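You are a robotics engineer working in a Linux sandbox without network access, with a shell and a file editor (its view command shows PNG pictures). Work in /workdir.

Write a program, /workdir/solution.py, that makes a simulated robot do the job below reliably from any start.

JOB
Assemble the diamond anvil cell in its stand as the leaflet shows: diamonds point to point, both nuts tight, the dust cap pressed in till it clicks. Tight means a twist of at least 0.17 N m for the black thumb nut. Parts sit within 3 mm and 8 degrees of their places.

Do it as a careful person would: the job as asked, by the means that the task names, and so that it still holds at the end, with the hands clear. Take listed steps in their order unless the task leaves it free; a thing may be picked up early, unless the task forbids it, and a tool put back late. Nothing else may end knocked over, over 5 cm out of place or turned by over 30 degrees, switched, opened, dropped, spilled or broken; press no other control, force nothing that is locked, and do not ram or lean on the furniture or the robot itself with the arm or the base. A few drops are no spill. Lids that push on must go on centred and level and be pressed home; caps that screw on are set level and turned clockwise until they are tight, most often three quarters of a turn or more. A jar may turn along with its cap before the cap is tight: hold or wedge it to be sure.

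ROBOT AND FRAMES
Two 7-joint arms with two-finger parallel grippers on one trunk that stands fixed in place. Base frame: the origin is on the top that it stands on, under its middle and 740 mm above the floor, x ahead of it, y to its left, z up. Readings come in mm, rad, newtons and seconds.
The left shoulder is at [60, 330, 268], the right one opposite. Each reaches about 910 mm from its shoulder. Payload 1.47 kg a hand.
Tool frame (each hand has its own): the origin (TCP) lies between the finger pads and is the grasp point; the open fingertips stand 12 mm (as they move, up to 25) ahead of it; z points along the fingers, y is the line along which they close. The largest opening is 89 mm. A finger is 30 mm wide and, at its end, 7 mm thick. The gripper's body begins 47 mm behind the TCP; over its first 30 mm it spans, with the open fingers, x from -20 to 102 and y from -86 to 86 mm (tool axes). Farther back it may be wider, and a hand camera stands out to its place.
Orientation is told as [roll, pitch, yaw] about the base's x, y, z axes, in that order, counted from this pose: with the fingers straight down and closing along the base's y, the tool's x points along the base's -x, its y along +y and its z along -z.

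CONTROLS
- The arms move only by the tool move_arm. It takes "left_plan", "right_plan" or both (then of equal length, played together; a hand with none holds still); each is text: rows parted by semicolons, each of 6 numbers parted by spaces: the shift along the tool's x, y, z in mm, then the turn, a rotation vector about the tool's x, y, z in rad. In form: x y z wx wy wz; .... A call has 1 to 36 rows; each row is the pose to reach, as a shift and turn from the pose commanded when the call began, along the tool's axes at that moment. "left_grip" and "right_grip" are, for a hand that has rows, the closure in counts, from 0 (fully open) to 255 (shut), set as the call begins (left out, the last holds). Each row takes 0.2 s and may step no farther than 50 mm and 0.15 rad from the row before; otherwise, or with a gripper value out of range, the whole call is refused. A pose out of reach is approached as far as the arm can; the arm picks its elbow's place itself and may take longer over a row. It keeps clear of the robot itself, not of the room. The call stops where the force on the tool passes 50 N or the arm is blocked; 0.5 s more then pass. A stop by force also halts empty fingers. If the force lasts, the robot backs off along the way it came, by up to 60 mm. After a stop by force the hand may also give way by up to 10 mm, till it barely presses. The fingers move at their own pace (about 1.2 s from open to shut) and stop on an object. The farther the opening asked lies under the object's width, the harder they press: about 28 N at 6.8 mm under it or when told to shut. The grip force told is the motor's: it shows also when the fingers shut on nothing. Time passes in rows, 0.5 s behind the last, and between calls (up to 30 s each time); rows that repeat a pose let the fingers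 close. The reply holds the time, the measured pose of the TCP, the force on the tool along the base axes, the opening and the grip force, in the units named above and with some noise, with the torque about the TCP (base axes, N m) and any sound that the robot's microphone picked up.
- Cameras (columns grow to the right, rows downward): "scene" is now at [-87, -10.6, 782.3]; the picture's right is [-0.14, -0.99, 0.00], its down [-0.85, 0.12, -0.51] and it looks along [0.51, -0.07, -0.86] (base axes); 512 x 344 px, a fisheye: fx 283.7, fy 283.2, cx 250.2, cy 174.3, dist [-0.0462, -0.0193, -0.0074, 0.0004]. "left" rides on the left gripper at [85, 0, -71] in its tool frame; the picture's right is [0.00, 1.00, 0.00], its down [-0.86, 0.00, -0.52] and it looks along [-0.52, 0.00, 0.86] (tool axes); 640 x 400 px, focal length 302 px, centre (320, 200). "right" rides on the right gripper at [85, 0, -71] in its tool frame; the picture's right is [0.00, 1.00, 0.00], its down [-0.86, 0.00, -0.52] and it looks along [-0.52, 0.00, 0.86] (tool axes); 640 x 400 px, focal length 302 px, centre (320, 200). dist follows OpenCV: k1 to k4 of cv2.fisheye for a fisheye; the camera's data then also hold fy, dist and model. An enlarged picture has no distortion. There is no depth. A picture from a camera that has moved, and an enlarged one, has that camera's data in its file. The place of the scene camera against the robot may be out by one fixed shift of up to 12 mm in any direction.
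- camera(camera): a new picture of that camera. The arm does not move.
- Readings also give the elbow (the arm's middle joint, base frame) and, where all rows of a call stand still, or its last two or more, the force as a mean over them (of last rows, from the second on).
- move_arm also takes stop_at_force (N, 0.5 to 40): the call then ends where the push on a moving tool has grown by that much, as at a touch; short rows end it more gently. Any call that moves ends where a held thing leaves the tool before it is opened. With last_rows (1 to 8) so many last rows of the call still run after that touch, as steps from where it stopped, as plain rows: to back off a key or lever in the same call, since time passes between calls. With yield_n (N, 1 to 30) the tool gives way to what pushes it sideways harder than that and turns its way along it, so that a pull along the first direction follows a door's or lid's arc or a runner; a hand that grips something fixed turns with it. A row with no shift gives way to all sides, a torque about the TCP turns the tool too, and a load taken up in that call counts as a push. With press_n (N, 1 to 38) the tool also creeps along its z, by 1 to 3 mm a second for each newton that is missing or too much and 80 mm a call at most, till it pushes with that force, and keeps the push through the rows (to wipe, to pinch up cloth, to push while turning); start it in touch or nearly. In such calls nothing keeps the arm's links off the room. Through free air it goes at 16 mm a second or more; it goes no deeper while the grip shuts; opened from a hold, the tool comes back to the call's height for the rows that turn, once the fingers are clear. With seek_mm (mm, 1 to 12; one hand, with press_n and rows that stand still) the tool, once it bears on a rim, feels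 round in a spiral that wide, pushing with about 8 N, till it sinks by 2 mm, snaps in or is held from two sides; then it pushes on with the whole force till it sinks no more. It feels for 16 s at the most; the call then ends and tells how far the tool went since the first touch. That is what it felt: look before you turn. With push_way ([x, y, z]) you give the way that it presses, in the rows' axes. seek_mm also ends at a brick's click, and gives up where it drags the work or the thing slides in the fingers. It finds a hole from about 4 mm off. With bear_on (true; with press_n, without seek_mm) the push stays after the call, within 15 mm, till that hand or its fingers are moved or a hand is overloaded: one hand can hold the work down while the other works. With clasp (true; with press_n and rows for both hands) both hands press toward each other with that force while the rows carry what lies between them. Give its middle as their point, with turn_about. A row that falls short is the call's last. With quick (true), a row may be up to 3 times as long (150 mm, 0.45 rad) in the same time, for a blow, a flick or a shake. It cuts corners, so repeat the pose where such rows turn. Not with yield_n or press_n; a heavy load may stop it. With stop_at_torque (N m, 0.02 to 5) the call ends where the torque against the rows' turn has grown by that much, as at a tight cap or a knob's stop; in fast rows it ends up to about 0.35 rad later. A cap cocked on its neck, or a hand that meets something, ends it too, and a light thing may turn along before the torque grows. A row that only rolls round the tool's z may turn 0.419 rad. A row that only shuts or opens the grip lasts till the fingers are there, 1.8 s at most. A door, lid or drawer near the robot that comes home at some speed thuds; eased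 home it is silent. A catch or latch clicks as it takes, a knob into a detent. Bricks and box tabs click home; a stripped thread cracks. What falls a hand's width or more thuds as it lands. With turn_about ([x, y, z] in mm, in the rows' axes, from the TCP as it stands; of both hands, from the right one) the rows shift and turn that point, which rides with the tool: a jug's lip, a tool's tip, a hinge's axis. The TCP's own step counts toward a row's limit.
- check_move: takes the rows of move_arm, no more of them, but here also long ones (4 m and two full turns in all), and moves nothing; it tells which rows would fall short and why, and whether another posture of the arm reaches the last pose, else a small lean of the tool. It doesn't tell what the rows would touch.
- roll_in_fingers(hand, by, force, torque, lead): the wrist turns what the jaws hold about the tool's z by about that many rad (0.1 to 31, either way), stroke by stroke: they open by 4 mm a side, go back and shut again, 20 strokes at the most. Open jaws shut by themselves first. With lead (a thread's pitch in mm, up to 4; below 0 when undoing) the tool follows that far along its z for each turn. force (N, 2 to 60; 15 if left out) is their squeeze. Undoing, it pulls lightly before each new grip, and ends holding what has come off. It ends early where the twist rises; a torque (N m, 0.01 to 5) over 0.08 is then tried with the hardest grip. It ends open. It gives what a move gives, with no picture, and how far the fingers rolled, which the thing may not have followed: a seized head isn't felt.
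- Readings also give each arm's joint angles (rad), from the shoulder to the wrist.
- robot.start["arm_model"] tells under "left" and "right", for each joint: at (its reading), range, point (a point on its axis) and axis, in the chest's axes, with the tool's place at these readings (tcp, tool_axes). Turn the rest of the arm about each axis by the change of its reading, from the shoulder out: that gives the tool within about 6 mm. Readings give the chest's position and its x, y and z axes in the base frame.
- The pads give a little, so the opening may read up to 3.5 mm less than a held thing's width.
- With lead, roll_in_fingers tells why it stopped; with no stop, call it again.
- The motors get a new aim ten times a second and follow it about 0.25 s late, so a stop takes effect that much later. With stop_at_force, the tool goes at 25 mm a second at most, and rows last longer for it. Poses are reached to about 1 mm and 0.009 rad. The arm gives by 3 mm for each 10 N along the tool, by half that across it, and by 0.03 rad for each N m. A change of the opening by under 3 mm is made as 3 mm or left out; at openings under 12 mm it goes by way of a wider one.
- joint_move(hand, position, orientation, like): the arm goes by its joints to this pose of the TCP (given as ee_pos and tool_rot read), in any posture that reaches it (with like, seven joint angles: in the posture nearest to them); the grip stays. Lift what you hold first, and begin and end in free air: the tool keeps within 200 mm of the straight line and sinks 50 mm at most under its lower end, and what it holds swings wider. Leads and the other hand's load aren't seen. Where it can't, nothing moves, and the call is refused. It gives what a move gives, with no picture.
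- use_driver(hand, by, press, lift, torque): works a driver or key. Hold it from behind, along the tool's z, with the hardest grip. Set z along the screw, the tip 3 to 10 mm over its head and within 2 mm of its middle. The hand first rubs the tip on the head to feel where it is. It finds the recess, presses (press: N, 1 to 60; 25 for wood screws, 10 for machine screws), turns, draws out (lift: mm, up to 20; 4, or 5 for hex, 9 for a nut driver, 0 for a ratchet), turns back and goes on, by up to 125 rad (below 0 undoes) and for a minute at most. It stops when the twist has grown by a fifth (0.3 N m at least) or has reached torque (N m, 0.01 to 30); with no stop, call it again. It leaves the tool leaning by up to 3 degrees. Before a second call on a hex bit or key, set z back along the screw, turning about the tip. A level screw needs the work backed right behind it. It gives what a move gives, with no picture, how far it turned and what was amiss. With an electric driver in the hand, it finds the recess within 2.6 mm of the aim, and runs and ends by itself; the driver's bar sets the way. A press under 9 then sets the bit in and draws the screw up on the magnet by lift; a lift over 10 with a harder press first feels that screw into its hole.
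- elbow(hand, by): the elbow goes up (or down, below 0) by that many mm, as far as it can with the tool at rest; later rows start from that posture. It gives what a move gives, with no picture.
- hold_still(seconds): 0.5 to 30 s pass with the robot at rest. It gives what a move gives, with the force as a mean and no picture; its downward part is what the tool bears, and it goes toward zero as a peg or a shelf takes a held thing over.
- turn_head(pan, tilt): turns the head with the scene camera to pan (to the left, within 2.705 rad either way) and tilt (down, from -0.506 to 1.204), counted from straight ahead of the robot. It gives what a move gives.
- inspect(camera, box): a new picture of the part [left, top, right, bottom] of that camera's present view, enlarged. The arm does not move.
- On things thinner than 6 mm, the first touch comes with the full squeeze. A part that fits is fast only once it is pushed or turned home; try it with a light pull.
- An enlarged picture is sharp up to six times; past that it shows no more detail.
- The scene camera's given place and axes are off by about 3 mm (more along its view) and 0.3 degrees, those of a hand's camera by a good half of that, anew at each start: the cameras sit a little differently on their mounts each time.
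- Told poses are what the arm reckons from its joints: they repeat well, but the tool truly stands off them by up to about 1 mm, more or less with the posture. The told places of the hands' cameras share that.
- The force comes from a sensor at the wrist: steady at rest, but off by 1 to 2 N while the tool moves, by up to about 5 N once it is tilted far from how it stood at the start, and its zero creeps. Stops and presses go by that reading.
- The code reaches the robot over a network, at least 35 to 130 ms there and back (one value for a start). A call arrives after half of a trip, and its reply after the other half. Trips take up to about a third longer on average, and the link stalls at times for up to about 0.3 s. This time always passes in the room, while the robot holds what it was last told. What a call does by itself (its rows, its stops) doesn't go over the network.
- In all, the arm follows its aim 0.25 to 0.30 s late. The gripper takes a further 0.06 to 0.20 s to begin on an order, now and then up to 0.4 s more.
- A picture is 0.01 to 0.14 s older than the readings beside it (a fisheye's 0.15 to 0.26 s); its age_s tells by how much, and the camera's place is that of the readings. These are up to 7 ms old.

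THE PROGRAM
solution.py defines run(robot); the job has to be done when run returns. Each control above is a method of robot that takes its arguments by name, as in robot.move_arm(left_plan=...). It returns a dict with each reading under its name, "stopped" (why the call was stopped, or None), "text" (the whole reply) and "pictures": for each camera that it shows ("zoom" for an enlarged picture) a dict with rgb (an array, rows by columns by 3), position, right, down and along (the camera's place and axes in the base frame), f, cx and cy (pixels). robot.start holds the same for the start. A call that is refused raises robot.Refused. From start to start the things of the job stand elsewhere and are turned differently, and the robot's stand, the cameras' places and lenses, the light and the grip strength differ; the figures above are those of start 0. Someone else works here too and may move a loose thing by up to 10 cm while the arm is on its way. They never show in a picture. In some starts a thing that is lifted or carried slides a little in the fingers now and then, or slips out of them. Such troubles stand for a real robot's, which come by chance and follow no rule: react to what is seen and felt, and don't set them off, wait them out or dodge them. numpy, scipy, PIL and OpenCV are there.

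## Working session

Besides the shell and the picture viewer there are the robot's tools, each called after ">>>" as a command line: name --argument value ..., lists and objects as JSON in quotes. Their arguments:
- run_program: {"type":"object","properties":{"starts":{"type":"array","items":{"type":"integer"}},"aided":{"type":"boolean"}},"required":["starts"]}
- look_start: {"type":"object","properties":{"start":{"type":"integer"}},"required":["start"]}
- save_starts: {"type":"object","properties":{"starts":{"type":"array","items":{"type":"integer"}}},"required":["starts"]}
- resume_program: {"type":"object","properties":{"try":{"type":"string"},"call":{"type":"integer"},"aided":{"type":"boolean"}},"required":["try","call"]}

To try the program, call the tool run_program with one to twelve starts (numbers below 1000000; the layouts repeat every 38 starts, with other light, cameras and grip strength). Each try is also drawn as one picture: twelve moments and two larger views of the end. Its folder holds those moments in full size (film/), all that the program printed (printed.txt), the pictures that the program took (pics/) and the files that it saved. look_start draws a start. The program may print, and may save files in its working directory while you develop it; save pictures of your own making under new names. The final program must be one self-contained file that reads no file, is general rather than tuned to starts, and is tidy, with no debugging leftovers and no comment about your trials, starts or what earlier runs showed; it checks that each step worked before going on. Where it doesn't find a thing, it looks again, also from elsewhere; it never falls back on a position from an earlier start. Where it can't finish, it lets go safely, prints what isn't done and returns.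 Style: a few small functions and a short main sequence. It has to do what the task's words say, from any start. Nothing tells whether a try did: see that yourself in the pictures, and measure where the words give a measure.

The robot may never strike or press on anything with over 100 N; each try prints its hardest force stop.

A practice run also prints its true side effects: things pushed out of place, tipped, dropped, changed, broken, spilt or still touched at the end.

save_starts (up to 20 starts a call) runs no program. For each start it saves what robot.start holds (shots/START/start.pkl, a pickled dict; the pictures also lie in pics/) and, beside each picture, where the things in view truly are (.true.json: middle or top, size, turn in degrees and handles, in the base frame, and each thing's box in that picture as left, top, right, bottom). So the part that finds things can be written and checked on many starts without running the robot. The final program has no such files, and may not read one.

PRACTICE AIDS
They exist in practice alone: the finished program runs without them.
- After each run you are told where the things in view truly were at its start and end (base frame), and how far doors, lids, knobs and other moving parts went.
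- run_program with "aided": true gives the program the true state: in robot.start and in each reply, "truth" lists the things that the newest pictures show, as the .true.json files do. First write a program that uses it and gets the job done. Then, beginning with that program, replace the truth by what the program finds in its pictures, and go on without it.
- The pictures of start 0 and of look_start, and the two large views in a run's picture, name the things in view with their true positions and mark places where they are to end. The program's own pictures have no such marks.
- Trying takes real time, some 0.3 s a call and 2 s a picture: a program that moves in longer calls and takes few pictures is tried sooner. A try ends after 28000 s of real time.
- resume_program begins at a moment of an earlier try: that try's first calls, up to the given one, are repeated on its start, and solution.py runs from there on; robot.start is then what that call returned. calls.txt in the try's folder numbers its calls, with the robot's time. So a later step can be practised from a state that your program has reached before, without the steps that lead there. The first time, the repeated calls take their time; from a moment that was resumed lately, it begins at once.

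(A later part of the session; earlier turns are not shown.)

```bash
cd /workdir && cat src/e_arm.py src/f_ground.py src/c_models.py; cat rep sm ev drop.py devlib.py
```

```text
# ---------------------------------------------------------------- the arms

LENS = np.array([85.0, 0, -71])
WIDE_OPEN = 88.7
UPPER_ARM, FOREARM, FOREARM_CRANK, HAND_LENGTH, WRIST_OFFSET = 297.7, 351.2, 0.2225, 247, 76
TRUNK_SLANT = (-0.17, 0)
Posture = namedtuple("Posture", "wrist elbow bend easy_yaw")


def tool(at, yaw, pitch=0):
    """A pose of the tool with its fingers down; a positive pitch swings the camera's side up."""
    return pose(at) @ spin(yaw) @ pose(turn=(0, pitch, 0)) @ FLIP


def viewpoint(point, distance, yaw, slant, pitch=0):
    """The tool's pose from which its camera sees a point at a slant from the fingers' direction."""
    T = tool((0, 0, 0), yaw, pitch)
    return moved_to(T, point - apply(T, LENS + distance * np.array([-np.sin(slant), 0, np.cos(slant)])))


def lean_and_yaw(T):
    """A tool's rotation as a turn about the vertical, followed by a lean (a level rotation vector)."""
    upright = T @ FLIP
    lean = leaning(tilt(upright), heading(upright[:3, 2]))
    return rotvec(lean), heading((inv(lean) @ upright)[:3, 0])


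def tip(opening):
    """How far the fingertips stand ahead of the TCP."""
    return np.interp(opening, (0, 12, 26, 33, 47, 61, 75, 89), (24.6, 25.5, 25.5, 24.9, 23.5, 21.2, 17.3, 12.5))


def fingers(opening):
    """Blocks in the tool's frame: two fingertips, two fingers, then their links."""
    return [(0, s * (opening + thick) / 2, wide / 2, thick / 2, tip(opening) - back, tip(opening) - front)
            for wide, thick, front, back in ((30, 7, 0, 12), (30, 13, 11, 42), (32, 26, 42, 62), (38, 42, 62, 90))
            for s in SIDES]


class Arm:
    def __init__(self, robot, name):
        self.robot, self.name = robot, name
        self.side = 1 if name == "left" else -1
        self.shoulder = np.array([60, 330 * self.side, 268])
        self.mount, self.white, self.load, self.heard_click = np.eye(4), None, None, False
        self.way_back, self.shut, self.knocks = [], False, 0
        self.read(robot.start)
        self.lens = View(robot.start["pictures"][name], self)
        self.lens.told = inv(self.pose) @ self.lens.told

    def read(self, reply):
        self.reply = reply
        turn = Rotation.from_euler("xyz", reply[self.name + "_tool_rot"]).as_rotvec()
        self.aim = self.pose = pose(reply[self.name + "_ee_pos"], turn) @ FLIP
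        if self.load and (abs(reply[self.name + "_gripper_width"] - self.opening) > 3 or "left the tool" in reply["text"]):
            self.load = None
        self.opening = reply[self.name + "_gripper_width"]
        self.winding = self.side * reply[self.name + "_joint angles"][6]
        self.heard_click |= "snap" in (reply.get("heard") or "")
        return reply

    @property
    def held(self):
        """What the hand holds, in the base frame: one thing or none."""
        return [Thing(self.load.solid, self.pose @ self.load.pose)] if self.load else []

    @property
    def stride(self):
        return 20 if self.load else 40

    def outward(self, point):
        """The yaw that turns the camera's side away from the shoulder, with the hand over this point."""
        return heading(point - self.shoulder) + PI

    def off_base(self, T, room):
        """The level shift that brings a pose this far from the axis of the arm's base, if it is nearer."""
        return max(0, room - apart(T[:3, 3], self.shoulder)) * unit((T[:3, 3] - self.shoulder) * (1, 1, 0))

    def above(self, T, by):
        """The pose from which the fingers come down to T: in the plane of their pads, and off the arm's base."""
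        way = UP + self.off_base(T, 130) / 28
        return shifted(T, by * unit(way - way @ T[:3, 1] * T[:3, 1]))

    def way_out(self, T):
        """The poses by which the hand leaves T: off its arm's base, then upright out from between the two bases."""
        T = shifted(T, self.off_base(T, 125))
        at, winding = np.maximum(T[:3, 3], (275, -np.inf, 0)), wrap(lean_and_yaw(T)[1] - self.posture(T).easy_yaw)
        return [T, tool(at, self.outward(at) + np.clip(winding, -2.2, 2.2))]

    def posture(self, T):
        """The arm with its elbow at the highest: also the wrist's bend, and the yaw in the middle of its range."""
        back = self.shoulder - along(T, -HAND_LENGTH)[:3, 3]
        for _ in range(4):
            aside = unit(back - back @ T[:3, 2] * T[:3, 2])
            wrist = along(T, -HAND_LENGTH)[:3, 3] + WRIST_OFFSET * aside
            span, inward = norm(self.shoulder - wrist), unit(self.shoulder - wrist)
            rise = np.arccos(min(1, (span ** 2 + FOREARM ** 2 - UPPER_ARM ** 2) / (2 * span * FOREARM)))
            upward = unit(UP - inward[2] * inward)
            to_elbow, back = (np.cos(a) * inward + np.sin(a) * upward for a in (rise, rise + FOREARM_CRANK))
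        easy_yaw = heading(apply(pose(turn=-lean_and_yaw(T)[0]), -aside)) + PI
        return Posture(wrist, wrist + FOREARM * to_elbow, np.arctan2(back @ aside, -back @ T[:3, 2]), easy_yaw)

    def rows(self, poses):
        rows, last = [], np.zeros(3)
        for T in poses:
            step = inv(self.aim) @ T
            last = min((rotvec(step) + 2 * PI * k * unit(rotvec(step)) for k in (0, 1, -1)), key=lambda v: norm(v - last))
            rows.append(" ".join(f"{v:.4f}" for v in (*step[:3, 3], *last)))
        return {self.name + "_plan": "; ".join(rows)}

    def play(self, poses, opening=None, **options):
        """One call of move_arm. The aim is kept by reckoning, since the pose that is read jitters about it."""
        if opening is not None:
            options[self.name + "_grip"], self.shut = round(255 * (1 - min(opening / WIDE_OPEN, 1))), opening == 0
        trust = max(0.3, 1 - 60 / (60 + norm(poses[-1][:3, 3] - self.aim[:3, 3])))
        reply = self.read(self.robot.move_arm(**self.rows(poses), **options))
        off = inv(poses[-1]) @ self.pose
        if not reply["stopped"] and "press_n" not in options and norm(off[:3, 3]) < 2.5 and norm(rotvec(off)) < 0.03:
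            self.aim = poses[-1] @ pose(trust * off[:3, 3], trust * rotvec(off))
        return reply

    def path(self, goals, stride, turn=0.13):
        """Poses that lead through the goals in short steps, with the wrist kept inside its range."""
        (lean, yaw), at, poses = lean_and_yaw(self.aim), self.aim[:3, 3], []
        yaw += 2 * PI * round((self.winding + self.posture(self.aim).easy_yaw - yaw) / (2 * PI))
        for goal in goals:
            (new_lean, new_yaw), to = lean_and_yaw(goal), goal[:3, 3]
            new_yaw += 2 * PI * round((self.posture(goal).easy_yaw - new_yaw) / (2 * PI))
            n = int(max(norm(to - at) / stride, np.hypot(norm(new_lean - lean), new_yaw - yaw) / turn) + 0.999)
            poses += [pose(at + k * (to - at), lean + k * (new_lean - lean)) @ spin(yaw + k * (new_yaw - yaw)) @ FLIP
                      for k in np.arange(1, n + 1) / n]
            at, lean, yaw = to, new_lean, new_yaw
        return poses or [self.aim]

    def margins(self, T):
        """How far a pose is from the ends of the joints and from the robot itself: 0 at a limit, 1 well inside it."""
        wrist, elbow, bend, easy_yaw = self.posture(T)
        from_trunk = min(apart(p, np.multiply(TRUNK_SLANT, p[2])) for p in np.linspace(elbow, wrist, 5))
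        from_other = min(apart(p, self.shoulder * (1, -1, 1)) for p in (wrist, apply(T, LENS)))
        return np.array([(3 - abs(wrap(lean_and_yaw(T)[1] - easy_yaw))) / 0.3, (bend - 0.2) / 0.25, (from_trunk - 125) / 50,
                         (apart(wrist, self.shoulder) - 115) / 40, (from_other - 170) / 40,
                         (640 - norm(wrist - self.shoulder)) / 40])

    def strain(self, T):
        """A cost for leaning the hand and for nearing the arm's limits."""
        margins = self.margins(T)
        return (PI - tilt(T)) ** 2 - 0.03 * margins[0] + 5 * np.maximum(1 - margins, 0).sum() if margins.min() > 0 else np.inf

    def can(self, *goals):
        """Whether the arm gets through these poses and away again with its elbow up, leaving out one row at most."""
        away = self.way_out(shifted(goals[-1], max(0, 145 - goals[-1][2, 3]) * UP))
        if min(self.margins(T).min() for T in self.path([*goals, *away], 40)) < min(0, self.margins(self.aim).min()) - 0.1:
            return False
        self.raise_elbow()
        poses = self.path(goals, 40)
        poses = poses[::-1 - len(poses) // 36][::-1]
        short = re.search(r"fall short: rows? (\d+)(,)?", self.robot.check_move(**self.rows(poses))["text"])
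        return not short or not short[2] and int(short[1]) < len(poses) - 1

    def sag(self):
        return self.posture(self.pose).elbow[2] - self.reply[self.name + "_elbow"][2]

    def raise_elbow(self):
        if self.sag() > 12:
            self.reply = self.robot.elbow(hand=self.name, by=300)

    def follow(self, poses, opening=None):
        """Play poses, a few at a time while the hand leans, cutting a corner that the arm cannot reach into.

        Tells what hindered the arm, if anything did.
        """
        cuts, sag = 0, self.sag()
        while poses:
            size = 36 if all(T[2, 2] < -0.85 for T in poses) else 6
            batch, poses = poses[:size], poses[size:]
            self.raise_elbow()
            if stop := self.play(batch, opening)["stopped"]:
                self.knocks += "left the tool" not in stop
                return stop
            if between(self.pose, batch[-1]) > 10:
                cuts, ahead = cuts + 1, batch[np.argmin([between(self.pose, T) for T in batch]):] + poses
                poses = self.path(ahead[min(cuts, len(ahead) - 1):], 45, 0.14)
            if cuts > 3 or poses and self.sag() > max(sag, 150):
                return "fell short"

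    def go(self, *goals, stride=None, opening=None):
        """Move through free air. Where the arm does not get through, it goes back the way it came."""
        poses = [self.aim, *self.path(goals, stride or self.stride)]
        hindrance = self.follow(poses[1:] + poses[-1:] * 2, opening)
        if hindrance == "fell short":
            reached = np.argmin([between(self.pose, T) for T in poses])
            self.follow(self.path(poses[reached::-1] + (self.way_back if reached < 8 else []), 45, 0.14))
            self.way_back = []
        if hindrance:
            raise Trouble(f"the {self.name} arm {hindrance}")

    def feel(self, goal, force, stride=4):
        """Go toward a pose till something pushes back. Tells whether something did."""
        stop = self.play(self.path([goal], stride, 0.05)[:36], stop_at_force=force)["stopped"]
        if stop and ("left the tool" in stop or "blocked" in stop):
            raise Trouble(f"the {self.name} arm {stop}")
        return bool(stop)

    def grip(self, opening):
        self.play([self.aim], opening)

    def view(self, centre=None, half=None):
        """A picture from the hand's camera: the whole, or an enlarged part that spans half to each side of a point."""
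        if centre is None:
            picture = self.robot.camera(camera=self.name)["pictures"][self.name]
        else:
            ball = apply(inv(self.pose), centre) + half * np.r_[np.eye(3), -np.eye(3)] @ self.lens.camera[:3, :3].T
            pixels = np.clip(self.lens.project(ball), 0, self.lens.rgb.shape[1::-1])
            box = [int(v) for v in (*pixels.min(0), *pixels.max(0))]
            picture = self.robot.inspect(camera=self.name, box=box)["pictures"]["zoom"]
        return View(picture, self).without([Thing(Solid(blocks=fingers(self.opening)[:6]), self.pose)], 0)


# ---------------------------------------------------------------- room for the hand

TOUCH = 30


@lru_cache(None)
def hand_points(opening):
    """Points on the fingers, and points on the rest of the gripper, its camera and the wrist."""
    blocks = fingers(opening) + [(8, 0, 28, 52, -125, -47), (72, 0, 38, 18, -100, -47)]
    wrist = [circle(0, 0, z, 38 if z > -150 else 50)[:, 0] for z in range(-80, -320, -14)]
    return skin(blocks[:4], 3.5), np.concatenate([skin(blocks[4:], 12), *wrist])


class Ground:
    """The heights of some things on a map with cells of 1 mm, also grown sideways by a few margins."""
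    CORNER, SIZE = np.array([-250, -850]), np.array([1100, 1600])

    def __init__(self, things):
        heights = np.zeros(self.SIZE, np.float32)
        for piece in sorted([p for thing in things for p in thing.pieces()], key=lambda p: p[:, 2].max()):
            cv2.fillConvexPoly(heights, cv2.convexHull(np.int32(self.cells(piece)[::-1]).T), piece[:, 2].max())
        self.maps = {margin: cv2.dilate(heights, disc(margin)) for margin in (0, 1, 3, 5, 14)}

    def cells(self, points):
        return tuple(np.clip((points[..., k] - self.CORNER[k] + 0.5).astype(int), 0, self.SIZE[k] - 1) for k in (0, 1))

    def height(self, points, margin=0):
        return self.maps[margin][self.cells(points)]

    def gap(self, points, margin):
        return (points[..., 2] - self.height(points, margin)).min()

    def crowding(self, T, opening):
        """A cost: 0 where the hand has plenty of room, about TOUCH where it might graze something."""
        tips, rest = (apply(T, points) for points in hand_points(round(opening)))
        if self.gap(tips, 0) < -12 or self.gap(rest, 3) < 0:
            return np.inf
        wishes = (tips, 1, 1, 2, TOUCH), (tips, 3, 2, 2, 1.5), (rest, 5, 4, 10, TOUCH), (rest, 14, 15, 10, 1.5)
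        return sum(weight * np.tanh(max(0, wish - self.gap(points, margin)) / scale)
                   for points, margin, wish, scale, weight in wishes)

    def free_spots(self, near, room):
        """Level places with about this much room round them, and their costs."""
        points = grid((290, -80, 0), 330, 2)
        points[..., 2] = heights = self.height(points)
        level = (self.height(points, 3) == heights) & ((heights == 0) | (abs(heights - 8) < 0.1))
        cost = np.maximum(room - 2 * ndimage.distance_transform_edt(level), 0) ** 2 / 60
        cost += norm(points - near, axis=-1) / 300 + TOUCH * (abs(points[..., :2] - (280, -90)) > (130, 230)).any(-1)
        return [(-value, point) for value, point in peaks(-cost, points, 8, 70)]

    def drape(self, views, picture):
        """A grid of points just over the ground, and the mean there of a picture that is made from each view."""
        points = grid((280, -110, 0), 420, 2)
        points[..., 2] = ndimage.grey_opening(self.height(points), 11) + 7
        total = sum(view.covers(points) * view.sample(view.project(points), np.float32(picture(view))) for view in views)
        mean = total / (sum(view.covers(points) for view in views) + 1) / (1 + ((points[..., 0] - 280) / 280) ** 6)
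        return points, ndimage.gaussian_filter(mean, 2)


def turned(*outline, marks=()):
    return Solid([(0, 0, outline)], marks=marks)


def post(x, y, r, top, foot=8):
    return x, y, [(0, top), (r, top), (r, foot), (0, foot)]


def mirrored(*upper):
    """An outline whose lower half mirrors this upper half."""
    return [*upper, *[(r, -z) for r, z in upper[::-1]]]


STUD_X, PIN_XY = 34, 16.5
PIN_HOLES = [circle(s * PIN_XY, s * PIN_XY, 12, 4.3) for s in SIDES]
GUIDES = Solid([], [*[(s * 51, 0, 3, 16, 19, 25) for s in SIDES], *[(s * 35, t * 30, 7, 3, 19, 25) for s, t in CORNERS]],
               [*[line((s * 45.5, -16, 22.5), (s * 45.5, 16, 22.5)) for s in SIDES],
                *[line((s * 28, t * 24.5, 22.5), (s * 42, t * 24.5, 22.5)) for s, t in CORNERS]])
STAND = Solid([], [(0, 0, 69.5, 49.5, 0, 18), *GUIDES.blocks])
STUDDED = Solid([(s * STUD_X, 0, [(0, 76.3), (2, 76.3), (2.9, 75.3), (2.9, 12), (0, 12)]) for s in SIDES],
                [(0, 0, 45, 24, 0, 12)], [circle(0, 0, 12, 11.3), *PIN_HOLES])
DRILLED = Solid([], [(0, 0, 45, 24, 0, 12)],
                [circle(0, 0, 12, 4.85), *[circle(s * STUD_X, 0, 12, 3.65) for s in SIDES], *PIN_HOLES])
ROCKER = turned((0, 3), (8.35, 3), (8.35, 5.3), (9, 6), (11, 6), (11, -4.8), (9.8, -6), (0, -6))
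ANVIL = turned(*mirrored((0, 7), (7, 7), (8, 6)), marks=[circle(0, 0, 7.05, 5.85)])
GASKET = turned(*mirrored((0, 0.1), (3.5, 0.1), (3.5, 1.9), (8.35, 1.9), (8.35, 5.8), (9.55, 7.1), (11.7, 7.1), (12, 6.6)))
SPRING = turned(*mirrored((3.45, 3.5), (4.35, 4.5), (7.8, 4.5)), marks=[circle(0, 0, s * 1.5, 7.8) for s in SIDES])
NUT = turned((3.35, 6.4), (4.35, 7.5), (12.2, 7.5), (12.5, 7), (12.5, -2.2), (12.2, -2.7), (7, -2.7), (7, -7.5),
             (4.35, -7.5), (3.35, -6.4))
CAP = turned((0, 9.3), (7.5, 9.3), (9, 7.8), (9, -3.3), (4.7, -3.3), (4.7, -8.2), (3.7, -9.3), (0, -9.3))
PIN = turned(*mirrored((0, 30), (2.7, 30), (4, 28)))

PIN_HOLDERS, CAP_CUP = [(64, 72), (64, 24)], (-48, -72)
ANVIL_BOARD = Solid([*[post(x, y, 7.3, 22) for x, y in PIN_HOLDERS], post(*CAP_CUP, 9, 16), post(8, 24, 9, 12),
                     *[post(x, y, 2.5, 16) for x in (8, 64) for y in (-24, -72)]], [(0, 0, 100, 100, 0, 8)])
PLATEN_BOARD = Solid([], [(0, 0, 100, 65, 0, 8)])
BASKET = Solid([], [(0, 0, 150, 115, 0, 90)])
LEAFLET_RIM = Solid(marks=[line((0, -210, 0), (0, 210, 0)), *[line((0, s * 210, 0), (110, s * 210, 180)) for s in SIDES]])
LEAFLET = Solid([], [(x + 4, 0, 4, 214, 1.3 * x, 1.6 * x + 14) for x in range(0, 200, 8)])
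CART = Solid([post(-88.7, -186.4, 21, 166, 0)], [(175, -330, 275, 150, 0, 115), (0, -165, 450, 17, 0, 1)])
ROBOT = Solid([*[post(60, s * 330, r, top, 0) for s in SIDES for r, top in ((64, 12), (46, 330))], post(0, 0, 55, 700, 0)])

# width: between the fingers; band: the stretch of its axis that they can grip; bite: how much of that is free at its seat;
# run: how far it slides to its seat; steady: the tilt from which it drops back upright;
# score: the least that its edges score in a picture; colours: see View.tints.
Kind = namedtuple("Kind", "name width band bite run steady score colours")
GOLD, STEEL = (0.17, -0.45, 0.3), (0.02, 0.06, -0.7)
KINDS = {
    STUDDED: Kind("studded platen", 48, (0, 12), 7, 6, 0.15, 70, []),
    DRILLED: Kind("drilled platen", 48, (0, 12), 9, 31, 0.15, 70, []),
    ROCKER: Kind("brass rocker", 22, (-4.8, 6), 6, 4, 0.6, 36, [(0.26, -0.69, -0.28)]),
    ANVIL: Kind("diamond anvil", 16, (-6, 6), 6, 5, 0.5, 26, [STEEL, GOLD]),
    GASKET: Kind("copper gasket", 24, (-6.6, 6.6), 9, 7, 0.6, 45, [(0.62, -0.57, -0.52)]),
    PIN: Kind("guide pin", 8, (-28, 28), 10, 9, 0, 15, []),
    SPRING: Kind("spring stack", 15.6, (-4.5, 4.5), 6.5, 19, 0.6, 26, [(-0.19, 0.41, -1.0)]),
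    NUT: Kind("thumb nut", 25, (-2.2, 7), 8, 9, 0.4, 40, [(0.04, 0.06, -1.15)]),
    CAP: Kind("dust cap", 18, (-3.3, 7.8), 7, 6, 0.18, 20, [(1.03, -0.06, -0.36)]),
}
PLATENS, EITHER_WAY_UP = (STUDDED, DRILLED), (GASKET, SPRING, PIN)
PROUD = {NUT: 6.5, CAP: 1.4}  # how far over its seat a part stands before it is screwed or pressed home

# The leaflet's steps: each part and its seat in the stand's frame.
STEPS = [
    Thing(STUDDED, pose((0, 0, 19))),
    Thing(ROCKER, pose((0, 0, 33))),
    Thing(ANVIL, pose((0, 0, 43))),
    Thing(GASKET, pose((0, 0, 52))),
    Thing(ANVIL, pose((0, 0, 61)) @ FLIP),
    *[Thing(PIN, pose((s * PIN_XY, s * PIN_XY, 52))) for s in SIDES],
    Thing(DRILLED, pose((0, 0, 65))),
    *[Thing(SPRING, pose((s * STUD_X, 0, 81.5))) for s in SIDES],
    *[Thing(NUT, pose((s * STUD_X, 0, 93.9))) for s in SIDES],
    Thing(CAP, pose((0, 0, 80.5))),
]
#!/bin/bash
cd /workdir; ./sm $1; for d in runs/$1_*; do echo "$d: $(grep -c 'torque asked' $d/log.txt) tight, $(grep -c snap $d/log.txt) snap, leant $(grep -c 'leant' $d/log.txt), thud $(grep -c thud $d/log.txt) | $(grep '^!!' $d/log.txt | sed -E 's/stopped in row.*left the tool.*/slip/; s/!! //' | uniq -c | sed -E 's/^ +//' | tr '\n' ';' | cut -c1-330)"; done
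#!/bin/bash
# summary of a batch: steps tried, troubles
for d in /workdir/runs/$1_start*; do echo "$(basename $d): $(grep '^== step' $d/log.txt | awk '{print $3}' | uniq -c | awk '{printf "%s ", $1}') | $(grep -c 'Not done' $d/log.txt) undone | $(tail -1 $d/log.txt | cut -c1-60)"; done
#!/bin/bash
# ev RUN_startS from_pattern nlines : compact log
W=${W:-150} /workdir/lg $1 "$2" | grep -v "'sf': 40" | sed -E "s/ real [0-9]+ cpu.*//; s/ t [0-9.]+$//; s/(-> [A-Z]+ .*) \|.*/\1/; s/None \|.*/None/; s/examine /ex /; s/F \[([^]]*)\]//" | head -${3:-30}

RNG=np.random.default_rng(int(time.time()*1000)%2**31); DROPS={}; CUR=[None]; SHIFT=[STEPS[RNG.integers(13)]]
TRIES=24
@around(Arm,'follow')
def _(old,arm,poses,opening=None):
    if arm.load and len(poses)>6 and DROPS.get(CUR[0],0)>0 and RNG.random()<len(poses)/20:
        DROPS[CUR[0]]-=1; k=int(RNG.integers(1,min(len(poses)-3,30))); w=arm.opening
        arm.play(poses[:k]); arm.play(poses[k:k+4],w+12); arm.grip(0); say('  DROP at',poses[k+1][:3,3])
        return 'dropped'
    return old(arm,poses,opening)
@around(G,'attempt')
def _(old,robot,bench,action):
    CUR[0]=bench.step
    if action is place and bench.step in SHIFT:
        SHIFT.clear(); bench.stand=shifted(bench.stand@spin(.2),(12,-10,0)); bench.remap(); say('!! SHIFT')
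    return old(robot,bench,action)
for k in (5+RNG.integers(2),*RNG.choice(13,5,replace=False)): DROPS[STEPS[k]]=1

import pickle,time,sys,traceback
np.set_printoptions(precision=1, suppress=True, linewidth=170)
LOG=[]; OUT=open('log.txt','w'); SPY=None; T0=time.time()
import builtins
def say(*a): builtins.print(*a,file=OUT,flush=True)
_print=print
def print(*a,**k):
    if k: _print(*a,**k)
    else: say('!!',*a)
def extras(r): return {k:v for k,v in r.items() if v is not None and v!='row 1' and 'joints allow' not in k and not k.startswith(('left_','right_','truth','pict','text','chest','head','stopped in','stops so far','hardest')) and k!='t'}
class Spy:
    def __init__(s,robot): s.robot=robot; s.start=robot.start; s.Refused=robot.Refused; s.truth=robot.start.get('truth',[]); s.n=0; s.t=0
    def __getattr__(s,k):
        f=getattr(s.robot,k)
        def g(**kw):
            r=f(**kw); s.n+=1; s.last=r; s.t=r.get('t',s.t)
            if r.get('pictures'): s.truth=r.get('truth',s.truth)
            o={a:b for a,b in kw.items() if 'plan' not in a and 'grip' not in a and a!='push_way'}
            if k=='check_move':
                if 'fall short' in r['text']: say('      no:',r['text'][:140].replace('\n',' '))
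            elif k not in('camera','inspect','elbow') and (extras(r) or o):
                h=kw.get('hand') or ('left' if 'left_plan' in kw else 'right'); e=extras(r)
                if 'changed by as much' in e.get('stopped',''): e['stopped']='touch'
                say('      #%d'%s.n,k,o,r[h+'_ee_pos'],'F',r[h+'_force'],'w',r[h+'_gripper_width'],e)
            return r
        return g
def keep(tag,views,**kw):
    LOG.append(tag); pickle.dump(dict(tag=tag,truth=SPY.truth,views=[dict(png=cv2.imencode('.png',v.rgb.astype('u1'))[1],clear=cv2.imencode('.png',v.clear)[1],f=v.f,middle=v.middle,told=v.told,camera=v.camera,white=v.arm.white,blk=pk(v.blockers)) for v in views],**kw),open('k_%03d_%s.pkl'%(len(LOG),tag.replace(' ','_')),'wb'))
    return len(LOG)
def nm(s): return [k for k,v in globals().items() if v is s and k.isupper()][0]
def pk(things): return [(nm(t.solid),t.pose) for t in things]
def show(T): return '%s t%.0f h%.0f'%(T[:3,3],np.degrees(tilt(T)),np.degrees(heading(T[:3,2] if .05<tilt(T)<3.1 else T[:3,0])))
def vs_truth(solid,T):
    w=KINDS[solid].name.split()[0 if solid in PLATENS else -1]; c=apply(T,(0,0,38 if solid is STUDDED else 6 if solid is DRILLED else 1 if solid is ANVIL else 0))
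    t=min([t for t in SPY.truth if w in t['name'] and 'size' in t and 'board' not in t['name'] and 'leaflet' not in t['name']],key=lambda t:norm(c-t['centre']),default=None)
    return 'err %s true t%d'%(c-t['centre'],t['tilt']) if t else ''
def around(owner,name):
    def deco(f):
        old=owner[name] if isinstance(owner,dict) else getattr(owner,name)
        new=lambda *a,**k:f(old,*a,**k)
        if isinstance(owner,dict): owner[name]=new
        else: setattr(owner,name,new)
    return deco
G=globals(); SEEN=[]
@around(G,'convincing')
def _(old,m,views):
    r=old(m,views); SEEN.append((m,r,views)); return r
def seen(): return ' '.join('%s:%.0f/%.2f%s'%(nm(m.solid),m.score,m.share,'' if r else 'x') for m,r,_ in SEEN)
@around(G,'examine')
def _(old,bench,solids,point,expected=None):
    SEEN.clear(); r=old(bench,solids,point,expected)
    n=keep('ex',SEEN[0][2],point=point,expected=expected,matches=[(nm(m.solid),m.pose) for m,_,_ in SEEN],found=r and pk([r])[0])
    say('  examine k%d'%n,point,'->',r and '%s %s %s'%(nm(r.solid),show(r.pose),vs_truth(r.solid,r.pose)),'|',seen()); return r
@around(G,'check_hold')
def _(old,bench,arm):
    SEEN.clear(); a=arm.load.pose
    try: return old(bench,arm)
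    finally:
        b=arm.load.pose; n=SEEN and keep('held',SEEN[0][2],hand=arm.pose,before=a,after=b,solid=nm(arm.load.solid),width=arm.opening)
        say('  in hand k%s'%n,b[:3,3]-a[:3,3],np.degrees(rotvec(b@inv(a))),vs_truth(arm.load.solid,arm.pose@b),seen())
@around(G,'follow_stand')
def _(old,bench,views):
    a=bench.stand; n=keep('stand',views,stand=a,done=len(bench.done)); old(bench,views); say('  stand k%d'%n,bench.stand[:3,3]-a[:3,3],'%.2f'%np.degrees(rotvec(bench.stand@inv(a))[2]))
@around(Bench,'look_round')
def _(old,bench):
    v=old(bench); say('look round k%d'%keep('over',v,things=pk(bench.boards+bench.scenery+bench.loose),stand=bench.stand,done=len(bench.done))); return v
@around(G,'calibrate')
def _(old,bench,arm):
    old(bench,arm); say('mount',arm.name,arm.mount[:3,3],rotvec(arm.mount)*1000,show(bench.stand))
@around(Bench,'choose')
def _(old,bench,options,*a):
    t=time.process_time(); o=old(bench,options,*a); who=sys._getframe(2).f_code.co_name
    if who!='look' or o.cost>8:
        d=' hold phi %.0f at %s w%.0f direct %s'%(180-np.degrees(tilt(o.detail[0].pose)),inv(o.detail[0].pose)[:3,3],o.detail[0].width,o.detail[1]) if who=='take_hold' else ''
        say('   ',who,o.arm.name,'cost %.1f'%o.cost,o.pose[:3,3],'lean',np.degrees(lean_and_yaw(o.pose)[0][:2]),'yaw %.0f'%np.degrees(lean_and_yaw(o.pose)[1]),d,'%.0fs'%(time.process_time()-t))
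    return o
@around(G,'attempt')
def _(old,robot,bench,action):
    def act(bench):
        say('== step' if action is not survey else '--',STEPS.index(bench.step) if action is place else action.__name__,nm(bench.step.solid),'call',SPY.n,'t',SPY.t,'real %.0f cpu %.0f'%(time.time()-T0,time.process_time()))
        pickle.dump(dict(boards=pk(bench.boards),scenery=pk(bench.scenery),loose=pk(bench.loose),done=len(bench.done),dones=[STEPS.index(s) for s in bench.done],step=STEPS.index(bench.step),stand=bench.stand,arms=[(a.mount,a.white) for a in bench.arms]),open('state_%04d.pkl'%SPY.n,'wb'))
        return action(bench)
    return old(robot,bench,act)
@around(G,'run')
def _(old,robot):
    global SPY
    SPY=Spy(robot)
    try: old(SPY)
    except Exception: say(traceback.format_exc()); _print('CRASH')
    say('end t',SPY.t,'real %.0f cpu %.0f'%(time.time()-T0,time.process_time()))
```

```bash
cd /workdir && for s in 54 58; do echo "#### $s"; grep -n -B22 -A3 "does not go into its seat" runs/041_start$s/log.txt | cut -c1-230; done
```

```text
#### 54
142-  in hand k49 [-0.  -0.5 -0.1] [ 0.   0.2 -0. ] err [-1.8 -0.1  0.6] true t0 PIN:34/0.83
143-  stand k50 [-0.1  0.   0. ] 0.03
144-    insert right cost 0.3 [316.6 -40.9  94.7] lean [-0.1  0.2] yaw -128  0s
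145-      #432 move_arm {'stop_at_force': 4} [316.7, -40.6, 94.8] F [1.0, -0.2, 0.5] w 8.0 {'stopped': 'touch'}
146-== step 6 PIN call 434 t 782.5 real 1073 cpu 146
147-  examine k51 [316.4 -40.5  52.1] -> PIN [316.6 -41.2  52.5] t0 h-129 err [-1.4 -0.2  0.5] true t0 | PIN:78/0.88 PIN:78/0.88 PIN:78/0.88
148-== step 7 DRILLED call 441 t 791.8 real 1084 cpu 147
149-  examine k52 [221.7 173.4   8.3] -> DRILLED [221.7 173.1   8.4] t0 h66 err [-0.2  0.1  0.4] true t0 | DRILLED:364/0.90 DRILLED:364/0.90 DRILLED:364/0.90 DRILLED:364/0.90
150-    take_hold left cost 0.4 [221.9 173.1  33.7] lean [0.1 0.3] yaw 66  hold phi 0 at [ 0.   0.  25.3] w48 direct True 0s
151-      #452 move_arm {'stop_at_force': 5} [222.4, 172.5, 33.9] F [-0.5, 0.4, -0.2] w 53.9 {}
152-      #454 move_arm {'stop_at_force': 40} [222.2, 173.0, 58.6] F [-0.3, 0.7, -4.0] w 47.9 {}
153-    insert left cost -0.3 [337.6 -50.3  90.4] lean [0.1 0.1] yaw 112  0s
154-    insert left cost 6.1 [253.5 -41.4 120. ] lean [0. 0.] yaw 112  0s
155-  in hand k53 [ 0.3 -0.1 -0.1] [ 0.5 -0.1 -0. ] err [-0.1  0.2  0.3] true t0 DRILLED:142/0.90
156-  stand k54 [1.7 0.4 0. ] 0.05
157-    insert left cost -0.2 [339.3 -49.5  90.3] lean [-0.1  0.5] yaw 112  0s
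158-      #462 move_arm {'stop_at_force': 4} [339.9, -49.1, 96.7] F [-0.3, 0.5, -2.5] w 47.9 {'stopped': 'touch'}
159-      #463 move_arm {'press_n': 8, 'seek_mm': 3} [340.3, -51.5, 96.7] F [-0.1, 0.8, -1.8] w 47.9 {'stopped': 'stopped in row 3 (left hand): it sank and bears again, or is held from two sides; the commanded pose is now the meas
160-      #464 move_arm {'stop_at_force': 4} [340.4, -51.4, 96.7] F [-0.3, 0.5, -2.4] w 47.9 {'stopped': 'touch'}
161-      #465 move_arm {'press_n': 8, 'seek_mm': 3} [337.3, -49.5, 96.5] F [1.0, -1.4, -2.2] w 47.9 {'stopped': 'stopped in row 3 (left hand): it sank and bears again, or is held from two sides; the commanded pose is now the meas
162-      #466 move_arm {'stop_at_force': 4} [337.3, -49.5, 96.5] F [0.4, -0.3, -2.4] w 47.9 {'stopped': 'touch'}
163-      #467 move_arm {'press_n': 8, 'seek_mm': 3} [339.1, -52.1, 96.6] F [-0.6, 0.7, -2.0] w 47.9 {'stopped': 'stopped in row 3 (left hand): it sank and bears again, or is held from two sides; the commanded pose is now the meas
164:!! drilled platen: it does not go into its seat
165--- survey DRILLED call 467 t 862.8 real 1253 cpu 149
166-    set_down left cost -0.1 [217.9 -75.9  25.6] lean [0. 0.] yaw 105  1s
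167-      #471 move_arm {'stop_at_force': 4} [218.0, -76.2, 31.0] F [-0.3, 1.1, -0.7] w 47.9 {}
#### 58
299-  in hand k128 [-0.1  0.  -0.1] [-0.2  0.2  0. ] err [ 0.2 -0.6  0.1] true t0 PIN:37/0.87
300-  stand k129 [0.9 0.3 0. ] -0.22
301-    insert right cost 0.3 [317.3 -45.5  95. ] lean [-0.  -0.2] yaw -38  0s
302-      #1072 move_arm {'stop_at_force': 4} [317.5, -45.1, 95.2] F [0.5, -1.3, 1.0] w 7.9 {'stopped': 'touch'}
303-== step 6 PIN call 1074 t 2240.0 real 2668 cpu 630
304-  examine k130 [317.6 -45.2  52.2] -> PIN [317.  -45.5  52.5] t0 h1 err [0.  0.5 0.5] true t0 | PIN:61/0.76 PIN:61/0.76 PIN:61/0.76
305-== step 7 DRILLED call 1081 t 2251.8 real 2678 cpu 631
306-  examine k131 [167.5  44.8   5.4] -> DRILLED [167.7  44.8   5.4] t13 h-113 err [ 0.1 -0.4  0.3] true t13 | DRILLED:388/0.93 DRILLED:388/0.93 DRILLED:388/0.93
307-    take_hold left cost 0.0 [165.3  39.3  31.6] lean [11.7 -5.1] yaw 157  hold phi 0 at [ 0.   0.  26.8] w48 direct True 0s
308-      #1092 move_arm {'stop_at_force': 5} [165.5, 39.2, 32.1] F [-0.4, 0.0, -0.3] w 54.0 {}
309-      #1094 move_arm {'stop_at_force': 40} [162.8, 34.1, 56.2] F [-0.3, 0.0, -4.3] w 48.0 {}
310-    insert left cost -0.2 [326.5 -24.   92.3] lean [-0.  0.] yaw -157  0s
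311-    insert left cost 3.8 [261.6  30.2 120. ] lean [0. 0.] yaw -157  0s
312-  in hand k132 [ 0.1  0.1 -0. ] [-0.2  0.  -0.1] err [-0.3  0.3 -0.1] true t0 DRILLED:138/0.89
313-  stand k133 [-0.6  0.  -0. ] 0.06
314-    insert left cost -0.1 [325.9 -24.   92.3] lean [0.1 0.1] yaw -158  0s
315-      #1102 move_arm {'stop_at_force': 4} [325.8, -24.4, 97.3] F [-0.5, 0.0, -2.6] w 48.0 {'stopped': 'touch'}
316-      #1103 move_arm {'press_n': 8, 'seek_mm': 3} [326.6, -22.2, 97.3] F [-0.5, -0.6, -2.6] w 48.0 {'stopped': 'stopped in row 3 (left hand): it sank and bears again, or is held from two sides; the commanded pose is now the me
317-      #1104 move_arm {'stop_at_force': 4} [326.6, -22.2, 97.3] F [-0.4, -0.5, -2.6] w 48.0 {'stopped': 'touch'}
318-      #1105 move_arm {'press_n': 8, 'seek_mm': 3} [324.0, -24.0, 97.2] F [0.6, 1.2, -2.5] w 48.0 {'stopped': 'stopped in row 3 (left hand): it sank and bears again, or is held from two sides; the commanded pose is now the meas
319-      #1106 move_arm {'stop_at_force': 4} [324.2, -24.6, 97.4] F [0.2, 0.7, -3.4] w 48.0 {'stopped': 'touch'}
320-      #1107 move_arm {'press_n': 8, 'seek_mm': 3} [326.3, -22.3, 97.4] F [-0.3, -0.8, -2.4] w 48.0 {'stopped': 'stopped in row 3 (left hand): it sank and bears again, or is held from two sides; the commanded pose is now the me
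321:!! drilled platen: it does not go into its seat
322--- survey DRILLED call 1107 t 2313.6 real 2812 cpu 632
323-    set_down left cost -0.0 [192.1 -74.1  27.4] lean [0. 0.] yaw 105  1s
324-      #1111 move_arm {'stop_at_force': 4} [192.1, -74.1, 32.1] F [-0.5, 0.3, -4.1] w 48.0 {}
```

```bash
cd /workdir && for s in 54 58; do echo "#### $s"; grep -n "ANVIL \[\|GASKET \[\|ROCKER \[" runs/041_start$s/log.txt | cut -c1-170 | tail -12;  grep -n -A42 "does not go into its seat" runs/041_start$s/log.txt | cut -c1-190 | grep -v "stop_at_force': 40"; done
```

```text
#### 54
31:  examine k14 [ 244 -166   14] -> ANVIL [ 244.5 -167.2   14.8] t0 h0 err [-1.5 -1.2 -0.2] true t0 | CAP:4/0.37x ROCKER:-4/0.33x GASKET:-19/0.30x SPRING:-0/0.35x NUT:-2
59:  examine k23 [ 201.6 -261.4   15.1] -> ROCKER [ 201.4 -261.2   15.1] t1 h2 err [-0.6 -0.2  1.1] true t0 | ROCKER:78/0.54 ROCKER:77/0.53
67:  examine k26 [ 200 -262   14] -> ROCKER [ 200.3 -262.6   14.9] t2 h1 err [-0.7 -0.6  0.9] true t0 | CAP:10/0.40x ROCKER:71/0.52 GASKET:-57/0.26x SPRING:-10/0.32x NUT:
71:  examine k28 [ 200.3 -262.6   14.9] -> ROCKER [ 200.  -262.7   15. ] t0 h3 err [-1.  -0.7  1. ] true t0 | ROCKER:114/0.62 ROCKER:107/0.60
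82:  examine k31 [337.7 -50.8  33.8] -> ROCKER [337.7 -50.7  33.4] t0 h-69 err [-1.3 -0.7  0.4] true t0 | ROCKER:181/0.88 ROCKER:182/0.88
84:  examine k32 [ 244.5 -167.2   14.8] -> ANVIL [ 244.8 -167.    15.6] t0 h0 err [-1.2 -1.   0.6] true t0 | ANVIL:128/0.82 ANVIL:128/0.82
95:  examine k35 [338.8 -50.5  43.4] -> ANVIL [338.9 -50.5  43.1] t0 h-69 err [-1.1 -0.5  0.1] true t0 | ANVIL:98/0.76 ANVIL:99/0.76
97:  examine k36 [ 202.7 -178.    16.4] -> GASKET [ 202.  -178.7   14.6] t0 h0 err [-1.  -0.7 -0.4] true t0 | GASKET:333/0.84 GASKET:333/0.84
108:  examine k39 [338.2 -50.5  52.2] -> GASKET [338.3 -50.1  52.5] t0 h-68 err [-0.7 -0.1  0.5] true t0 | GASKET:299/0.79 GASKET:307/0.81
110:  examine k40 [ 296.6 -231.1   19.3] -> ANVIL [ 296.6 -231.    19. ] t180 h180 err [-1.4  0.  -0. ] true t180 | ANVIL:79/0.72 ANVIL:79/0.72
121:  examine k43 [338.4 -49.7  61.9] -> ANVIL [338.6 -49.7  62. ] t180 h112 err [-1.4 -0.7  0. ] true t180 | ANVIL:89/0.84 ANVIL:90/0.85
171:  examine k56 [338.8 -50.4  61. ] -> ANVIL [337.9 -51.7  61.4] t180 h-180 err [-1.1 -0.7 -0.6] true t180 | ANVIL:85/0.78 ANVIL:9/0.40x
164:!! drilled platen: it does not go into its seat
165--- survey DRILLED call 467 t 862.8 real 1253 cpu 149
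166-    set_down left cost -0.1 [217.9 -75.9  25.6] lean [0. 0.] yaw 105  1s
167-      #471 move_arm {'stop_at_force': 4} [218.0, -76.2, 31.0] F [-0.3, 1.1, -0.7] w 47.9 {}
168-      #472 move_arm {'stop_at_force': 3} [217.8, -75.8, 31.0] F [-0.2, 0.4, -3.4] w 47.9 {'stopped': 'touch'}
169-look round k55
170-== step 4 ANVIL call 489 t 903.0 real 1305 cpu 152
171-  examine k56 [338.8 -50.4  61. ] -> ANVIL [337.9 -51.7  61.4] t180 h-180 err [-1.1 -0.7 -0.6] true t180 | ANVIL:85/0.78 ANVIL:9/0.40x
172-== step 5 PIN call 495 t 911.6 real 1314 cpu 153
173-  examine k57 [360.3 -59.6  52. ] -> PIN [359.1 -60.2  52.3] t0 h-0 err [-0.9 -0.2  0.3] true t0 | PIN:76/0.85 PIN:76/0.85 PIN:74/0.84
174-== step 6 PIN call 501 t 920.9 real 1323 cpu 154
175-  examine k58 [317.4 -41.1  52. ] -> PIN [316.2 -42.2  52.7] t0 h0 err [-0.8 -0.2  0.7] true t0 | PIN:69/0.81 PIN:69/0.81 PIN:20/0.49x
176-== step 7 DRILLED call 507 t 930.1 real 1331 cpu 155
177-  examine k59 [218.  -76.    5.7] -> DRILLED [216.8 -76.8   0.1] t0 h105 err [-1.2 -0.8  0.1] true t0 | DRILLED:399/0.95 DRILLED:173/0.61 DRILLED:399/0.95
178-    take_hold right cost 1.2 [216.9 -76.7  25.4] lean [-0.2  0.1] yaw -75  hold phi 0 at [ 0.   0.  25.3] w48 direct True 0s
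179-      #517 move_arm {'stop_at_force': 5} [217.1, -76.2, 25.9] F [1.3, -0.6, 0.0] w 53.5 {}
181-    insert right cost -0.2 [338.7 -50.2  90.8] lean [0.  0.1] yaw -68  0s
182-    insert right cost 3.3 [269.2 -78.3 120. ] lean [-0. -0.] yaw -68  0s
183-  in hand k60 [-0.2  0.2 -0.2] [-0.2  0.2 -0. ] err [-0.5 -1.1 -0.1] true t0 DRILLED:139/0.89
184-  stand k61 [-0.7 -1.5  0. ] 0.19
185-    insert right cost -0.2 [337.8 -51.4  90.6] lean [-0.3  0.1] yaw -68  0s
186-      #527 move_arm {'stop_at_force': 4} [337.8, -51.2, 91.4] F [1.0, -1.0, -2.0] w 47.9 {'stopped': 'touch'}
187-== step 7 DRILLED call 529 t 966.1 real 1375 cpu 157
188-  examine k62 [338.1 -51.6  65.8] -> DRILLED [337.5 -51.9  64.9] t0 h112 err [-1.5 -0.9 -0.1] true t0 | DRILLED:343/0.92 DRILLED:343/0.92 DRILLED:343/0.92 DRILLED:343/0.92
189-== step 8 SPRING call 536 t 974.6 real 1383 cpu 158
190-  examine k63 [ 339.8 -320.4   12.5] -> SPRING [ 339.8 -320.4   12.5] t0 h0 err [-1.2  0.6 -0.5] true t0 | SPRING:85/0.63 SPRING:85/0.63
191-    take_hold right cost 0.3 [ 339.8 -320.4   36. ] lean [0. 0.] yaw 136  hold phi 0 at [ 0.   0.  23.5] w16 direct True 1s
192-      #546 move_arm {'stop_at_force': 5} [340.5, -320.4, 35.8] F [1.4, -0.4, 0.0] w 21.7 {}
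194-    insert right cost -0.3 [351.1 -83.1 104.8] lean [ 0.1 -0.2] yaw -128  0s
195-    insert right cost 7.0 [314.1 -82.5 143. ] lean [0. 0.] yaw -128  0s
196-  in hand k64 [ 0.1 -0.  -0.4] [-0.1 -0.1 -0. ] err [-1.  -0.6  0.6] true t0 SPRING:59/0.91
197-  stand k65 [-0.3  0.3  0. ] 0.05
198-    insert right cost -0.0 [350.7 -82.9 104.3] lean [ 0.2 -0.2] yaw -128  0s
199-      #556 move_arm {'stop_at_force': 4} [351.1, -82.8, 103.1] F [0.9, -0.5, 1.6] w 15.0 {'stopped': 'touch'}
200-== step 8 SPRING call 558 t 1008.6 real 1424 cpu 161
201-  examine k66 [350.9 -82.9  80.3] -> SPRING [350.6 -82.9  81.6] t1 h-128 err [-1.4 -0.9 -0.4] true t0 | SPRING:88/0.68 SPRING:88/0.68 SPRING:102/0.74
202-== step 9 SPRING call 565 t 1017.2 real 1433 cpu 163
203-  examine k67 [ 271.9 -365.3    4.6] -> SPRING [ 272.1 -365.3    5.1] t180 h-180 err [-0.9  0.7  0.1] true t0 | SPRING:149/0.83 SPRING:149/0.83
204-    take_hold right cost 2.6 [ 272.7 -377.2   28.6] lean [-0.  0.] yaw -87  hold phi 0 at [12.   0.  23.5] w16 direct True 1s
205-      #575 move_arm {'stop_at_force': 5} [273.3, -377.5, 28.5] F [1.2, -0.5, 0.3] w 21.7 {}
#### 58
76:  examine k28 [ 288.1 -159.4   14.9] -> ANVIL [ 288.1 -159.2   15.5] t1 h-1 err [ 0.1 -0.2  0.5] true t0 | ANVIL:83/0.65 ANVIL:81/0.65
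87:  examine k31 [325.8 -23.   43.4] -> ANVIL [326.2 -23.2  43.4] t0 h-158 err [ 0.2 -0.3  0.4] true t0 | ANVIL:107/0.78 ANVIL:107/0.78
89:  examine k32 [ 172.2 -220.9   15. ] -> GASKET [ 172.2 -220.9   14.8] t180 h179 err [ 0.2  0.1 -0.2] true t0 | GASKET:281/0.77 GASKET:281/0.77
97:  examine k35 [ 170 -224   15] -> GASKET [ 172.4 -221.9   14.9] t0 h3 err [ 0.4  0.1 -0.1] true t0 | CAP:14/0.42x ROCKER:27/0.41x GASKET:235/0.69 SPRING:8/0.38x NUT:1/
99:  examine k36 [325.5 -24.7  43. ] -> ANVIL [326.4 -23.3  43.4] t0 h-0 err [ 0.4 -0.3  0.4] true t0 | ANVIL:116/0.84 ANVIL:15/0.42x
101:  examine k37 [ 172.4 -221.9   14.9] -> GASKET [ 172.3 -222.    15.1] t0 h-0 err [0.3 0.  0.1] true t0 | GASKET:317/0.81 GASKET:317/0.81
112:  examine k40 [326.7 -23.6  52.3] -> GASKET [326.9 -23.6  52.5] t0 h-1 err [-0.1  0.4  0.5] true t0 | GASKET:299/0.79 GASKET:293/0.79
114:  examine k41 [ 274.8 -233.    19. ] -> ANVIL [ 274.9 -232.8   19.3] t180 h-179 err [-0.1  0.2  0.3] true t180 | ANVIL:63/0.64 ANVIL:63/0.64
125:  examine k44 [326.7 -24.   61.8] -> ANVIL [326.4 -24.   61.8] t179 h180 err [ 0.4 -0.  -0.2] true t180 | ANVIL:61/0.66 ANVIL:49/0.62
185:  examine k62 [325.7 -24.4  61. ] -> ANVIL [326.4 -23.5  61.7] t180 h180 err [ 0.4  0.5 -0.3] true t180 | ANVIL:69/0.74 ANVIL:37/0.55
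289:  examine k125 [325.4 -24.4  61. ] -> ANVIL [326.8 -23.7  61.9] t180 h180 err [ 0.8  0.3 -0.1] true t180 | ANVIL:89/0.85 ANVIL:66/0.72
328:  examine k135 [325.8 -24.4  61. ] -> ANVIL [327.  -22.6  61.7] t179 h180 err [ 0.  -0.6 -0.3] true t180 | ANVIL:58/0.68 ANVIL:-2/0.34x
321:!! drilled platen: it does not go into its seat
322--- survey DRILLED call 1107 t 2313.6 real 2812 cpu 632
323-    set_down left cost -0.0 [192.1 -74.1  27.4] lean [0. 0.] yaw 105  1s
324-      #1111 move_arm {'stop_at_force': 4} [192.1, -74.1, 32.1] F [-0.5, 0.3, -4.1] w 48.0 {}
325-      #1112 move_arm {'stop_at_force': 3} [191.7, -74.3, 32.0] F [-0.8, 1.1, -1.4] w 48.0 {'stopped': 'touch'}
326-look round k134
327-== step 4 ANVIL call 1129 t 2357.6 real 2870 cpu 635
328-  examine k135 [325.8 -24.4  61. ] -> ANVIL [327.  -22.6  61.7] t179 h180 err [ 0.  -0.6 -0.3] true t180 | ANVIL:58/0.68 ANVIL:-2/0.34x
329-== step 5 PIN call 1135 t 2366.8 real 2878 cpu 637
330-  examine k136 [334.6  -2.8  52. ] -> PIN [334.6  -1.7  52.5] t0 h1 err [0.6 0.3 0.5] true t0 | PIN:67/0.79 PIN:67/0.79 PIN:62/0.76
331-== step 6 PIN call 1141 t 2376.3 real 2885 cpu 638
332-  examine k137 [316.9 -46.   52. ] -> PIN [316.9 -45.4  52.6] t1 h-0 err [-0.1 -0.4  0.6] true t0 | PIN:60/0.75 PIN:60/0.75 PIN:55/0.72
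333-== step 7 DRILLED call 1147 t 2385.3 real 2893 cpu 639
334-  examine k138 [191.6 -74.2   4.7] -> DRILLED [192.5 -73.4   0.1] t0 h105 err [0.5 0.6 0.1] true t0 | DRILLED:356/0.88 DRILLED:-84/0.22x DRILLED:356/0.88
335-    take_hold right cost 1.3 [192.6 -73.4  25.5] lean [-0.1  0. ] yaw -75  hold phi 0 at [ 0.   0.  25.3] w48 direct True 0s
336-      #1157 move_arm {'stop_at_force': 5} [192.8, -73.2, 25.8] F [0.7, -0.9, 0.3] w 53.5 {}
338-    insert right cost -0.2 [325.8 -24.4  90.7] lean [ 0.1 -0. ] yaw -157  0s
339-    insert right cost 4.3 [261.   29.9 120. ] lean [-0.  0.] yaw -157  0s
340-  in hand k139 [-0.1 -0.  -0.3] [-0.3  0.1  0.3] err [ 0.6 -0.2  0.6] true t0 DRILLED:136/0.88
341-  stand k140 [0.3 0.7 0. ] -0.14
342-    insert right cost -0.2 [326.3 -23.8  90.4] lean [0.3 0.2] yaw -157  0s
343-      #1167 move_arm {'stop_at_force': 4} [326.4, -23.4, 91.5] F [0.7, -1.3, -2.6] w 48.0 {'stopped': 'touch'}
344-== step 7 DRILLED call 1169 t 2426.4 real 2947 cpu 641
345-  examine k141 [326.3 -23.3  66.1] -> DRILLED [326.2 -23.3  65.6] t0 h-157 err [ 0.2 -0.3  0.6] true t0 | DRILLED:325/0.90 DRILLED:325/0.90 DRILLED:325/0.90 DRILLED:324/0.90
346-== step 8 SPRING call 1176 t 2436.1 real 2956 cpu 642
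347-  examine k142 [ 276.7 -280.9   12.3] -> SPRING [ 276.7 -280.7   12.6] t180 h180 err [-0.3  0.3 -0.4] true t0 | SPRING:88/0.65 SPRING:88/0.65 SPRING:91/0.66
348-    take_hold right cost 0.1 [ 285.2 -277.7   36.1] lean [0. 0.] yaw -161  hold phi 0 at [-9.   0.  23.5] w16 direct True 1s
349-      #1186 move_arm {'stop_at_force': 5} [285.9, -277.6, 36.1] F [1.0, -1.0, 0.0] w 21.1 {}
351-    insert right cost -0.2 [366.2  -7.  105. ] lean [0.2 0.1] yaw -157  0s
352-    insert right cost 7.0 [290.1 -38.7 143. ] lean [-0.  0.] yaw -157  0s
353-  in hand k143 [-0.5  0.1  0.2] [-0.4 -0.4 -0.2] err [-0.6 -0.3  0.2] true t0 SPRING:62/0.92
354-  stand k144 [-0.3  0.1 -0. ] 0.08
355-    insert right cost -0.2 [366.3  -6.8 105.3] lean [ 0.8 -0.1] yaw -158  0s
356-      #1196 move_arm {'stop_at_force': 4} [366.2, -6.2, 103.8] F [0.8, -1.1, 1.1] w 14.9 {'stopped': 'touch'}
357-== step 8 SPRING call 1198 t 2472.7 real 3003 cpu 645
358-  examine k145 [357.2 -10.   80. ] -> SPRING [357.1  -9.8  82.2] t180 h-180 err [0.1 0.2 0.2] true t0 | SPRING:92/0.70 SPRING:92/0.70 SPRING:90/0.70
359-== step 9 SPRING call 1205 t 2482.5 real 3012 cpu 647
360-  examine k146 [ 248.8 -368.2    7.2] -> SPRING [ 248.7 -368.3    7.2] t90 h-88 err [-0.3 -0.3  0.2] true t90 | SPRING:125/0.86 SPRING:125/0.86
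361-    take_hold right cost 18.3 [ 248.7 -365.9   33.2] lean [15.   0.4] yaw -88  hold phi 75 at [-9.   0.  24.5] w16 direct False 2s
362-      #1217 move_arm {'stop_at_force': 5} [248.4, -366.1, 34.5] F [-0.1, -1.2, -0.2] w 22.1 {'stopped': 'touch'}
```

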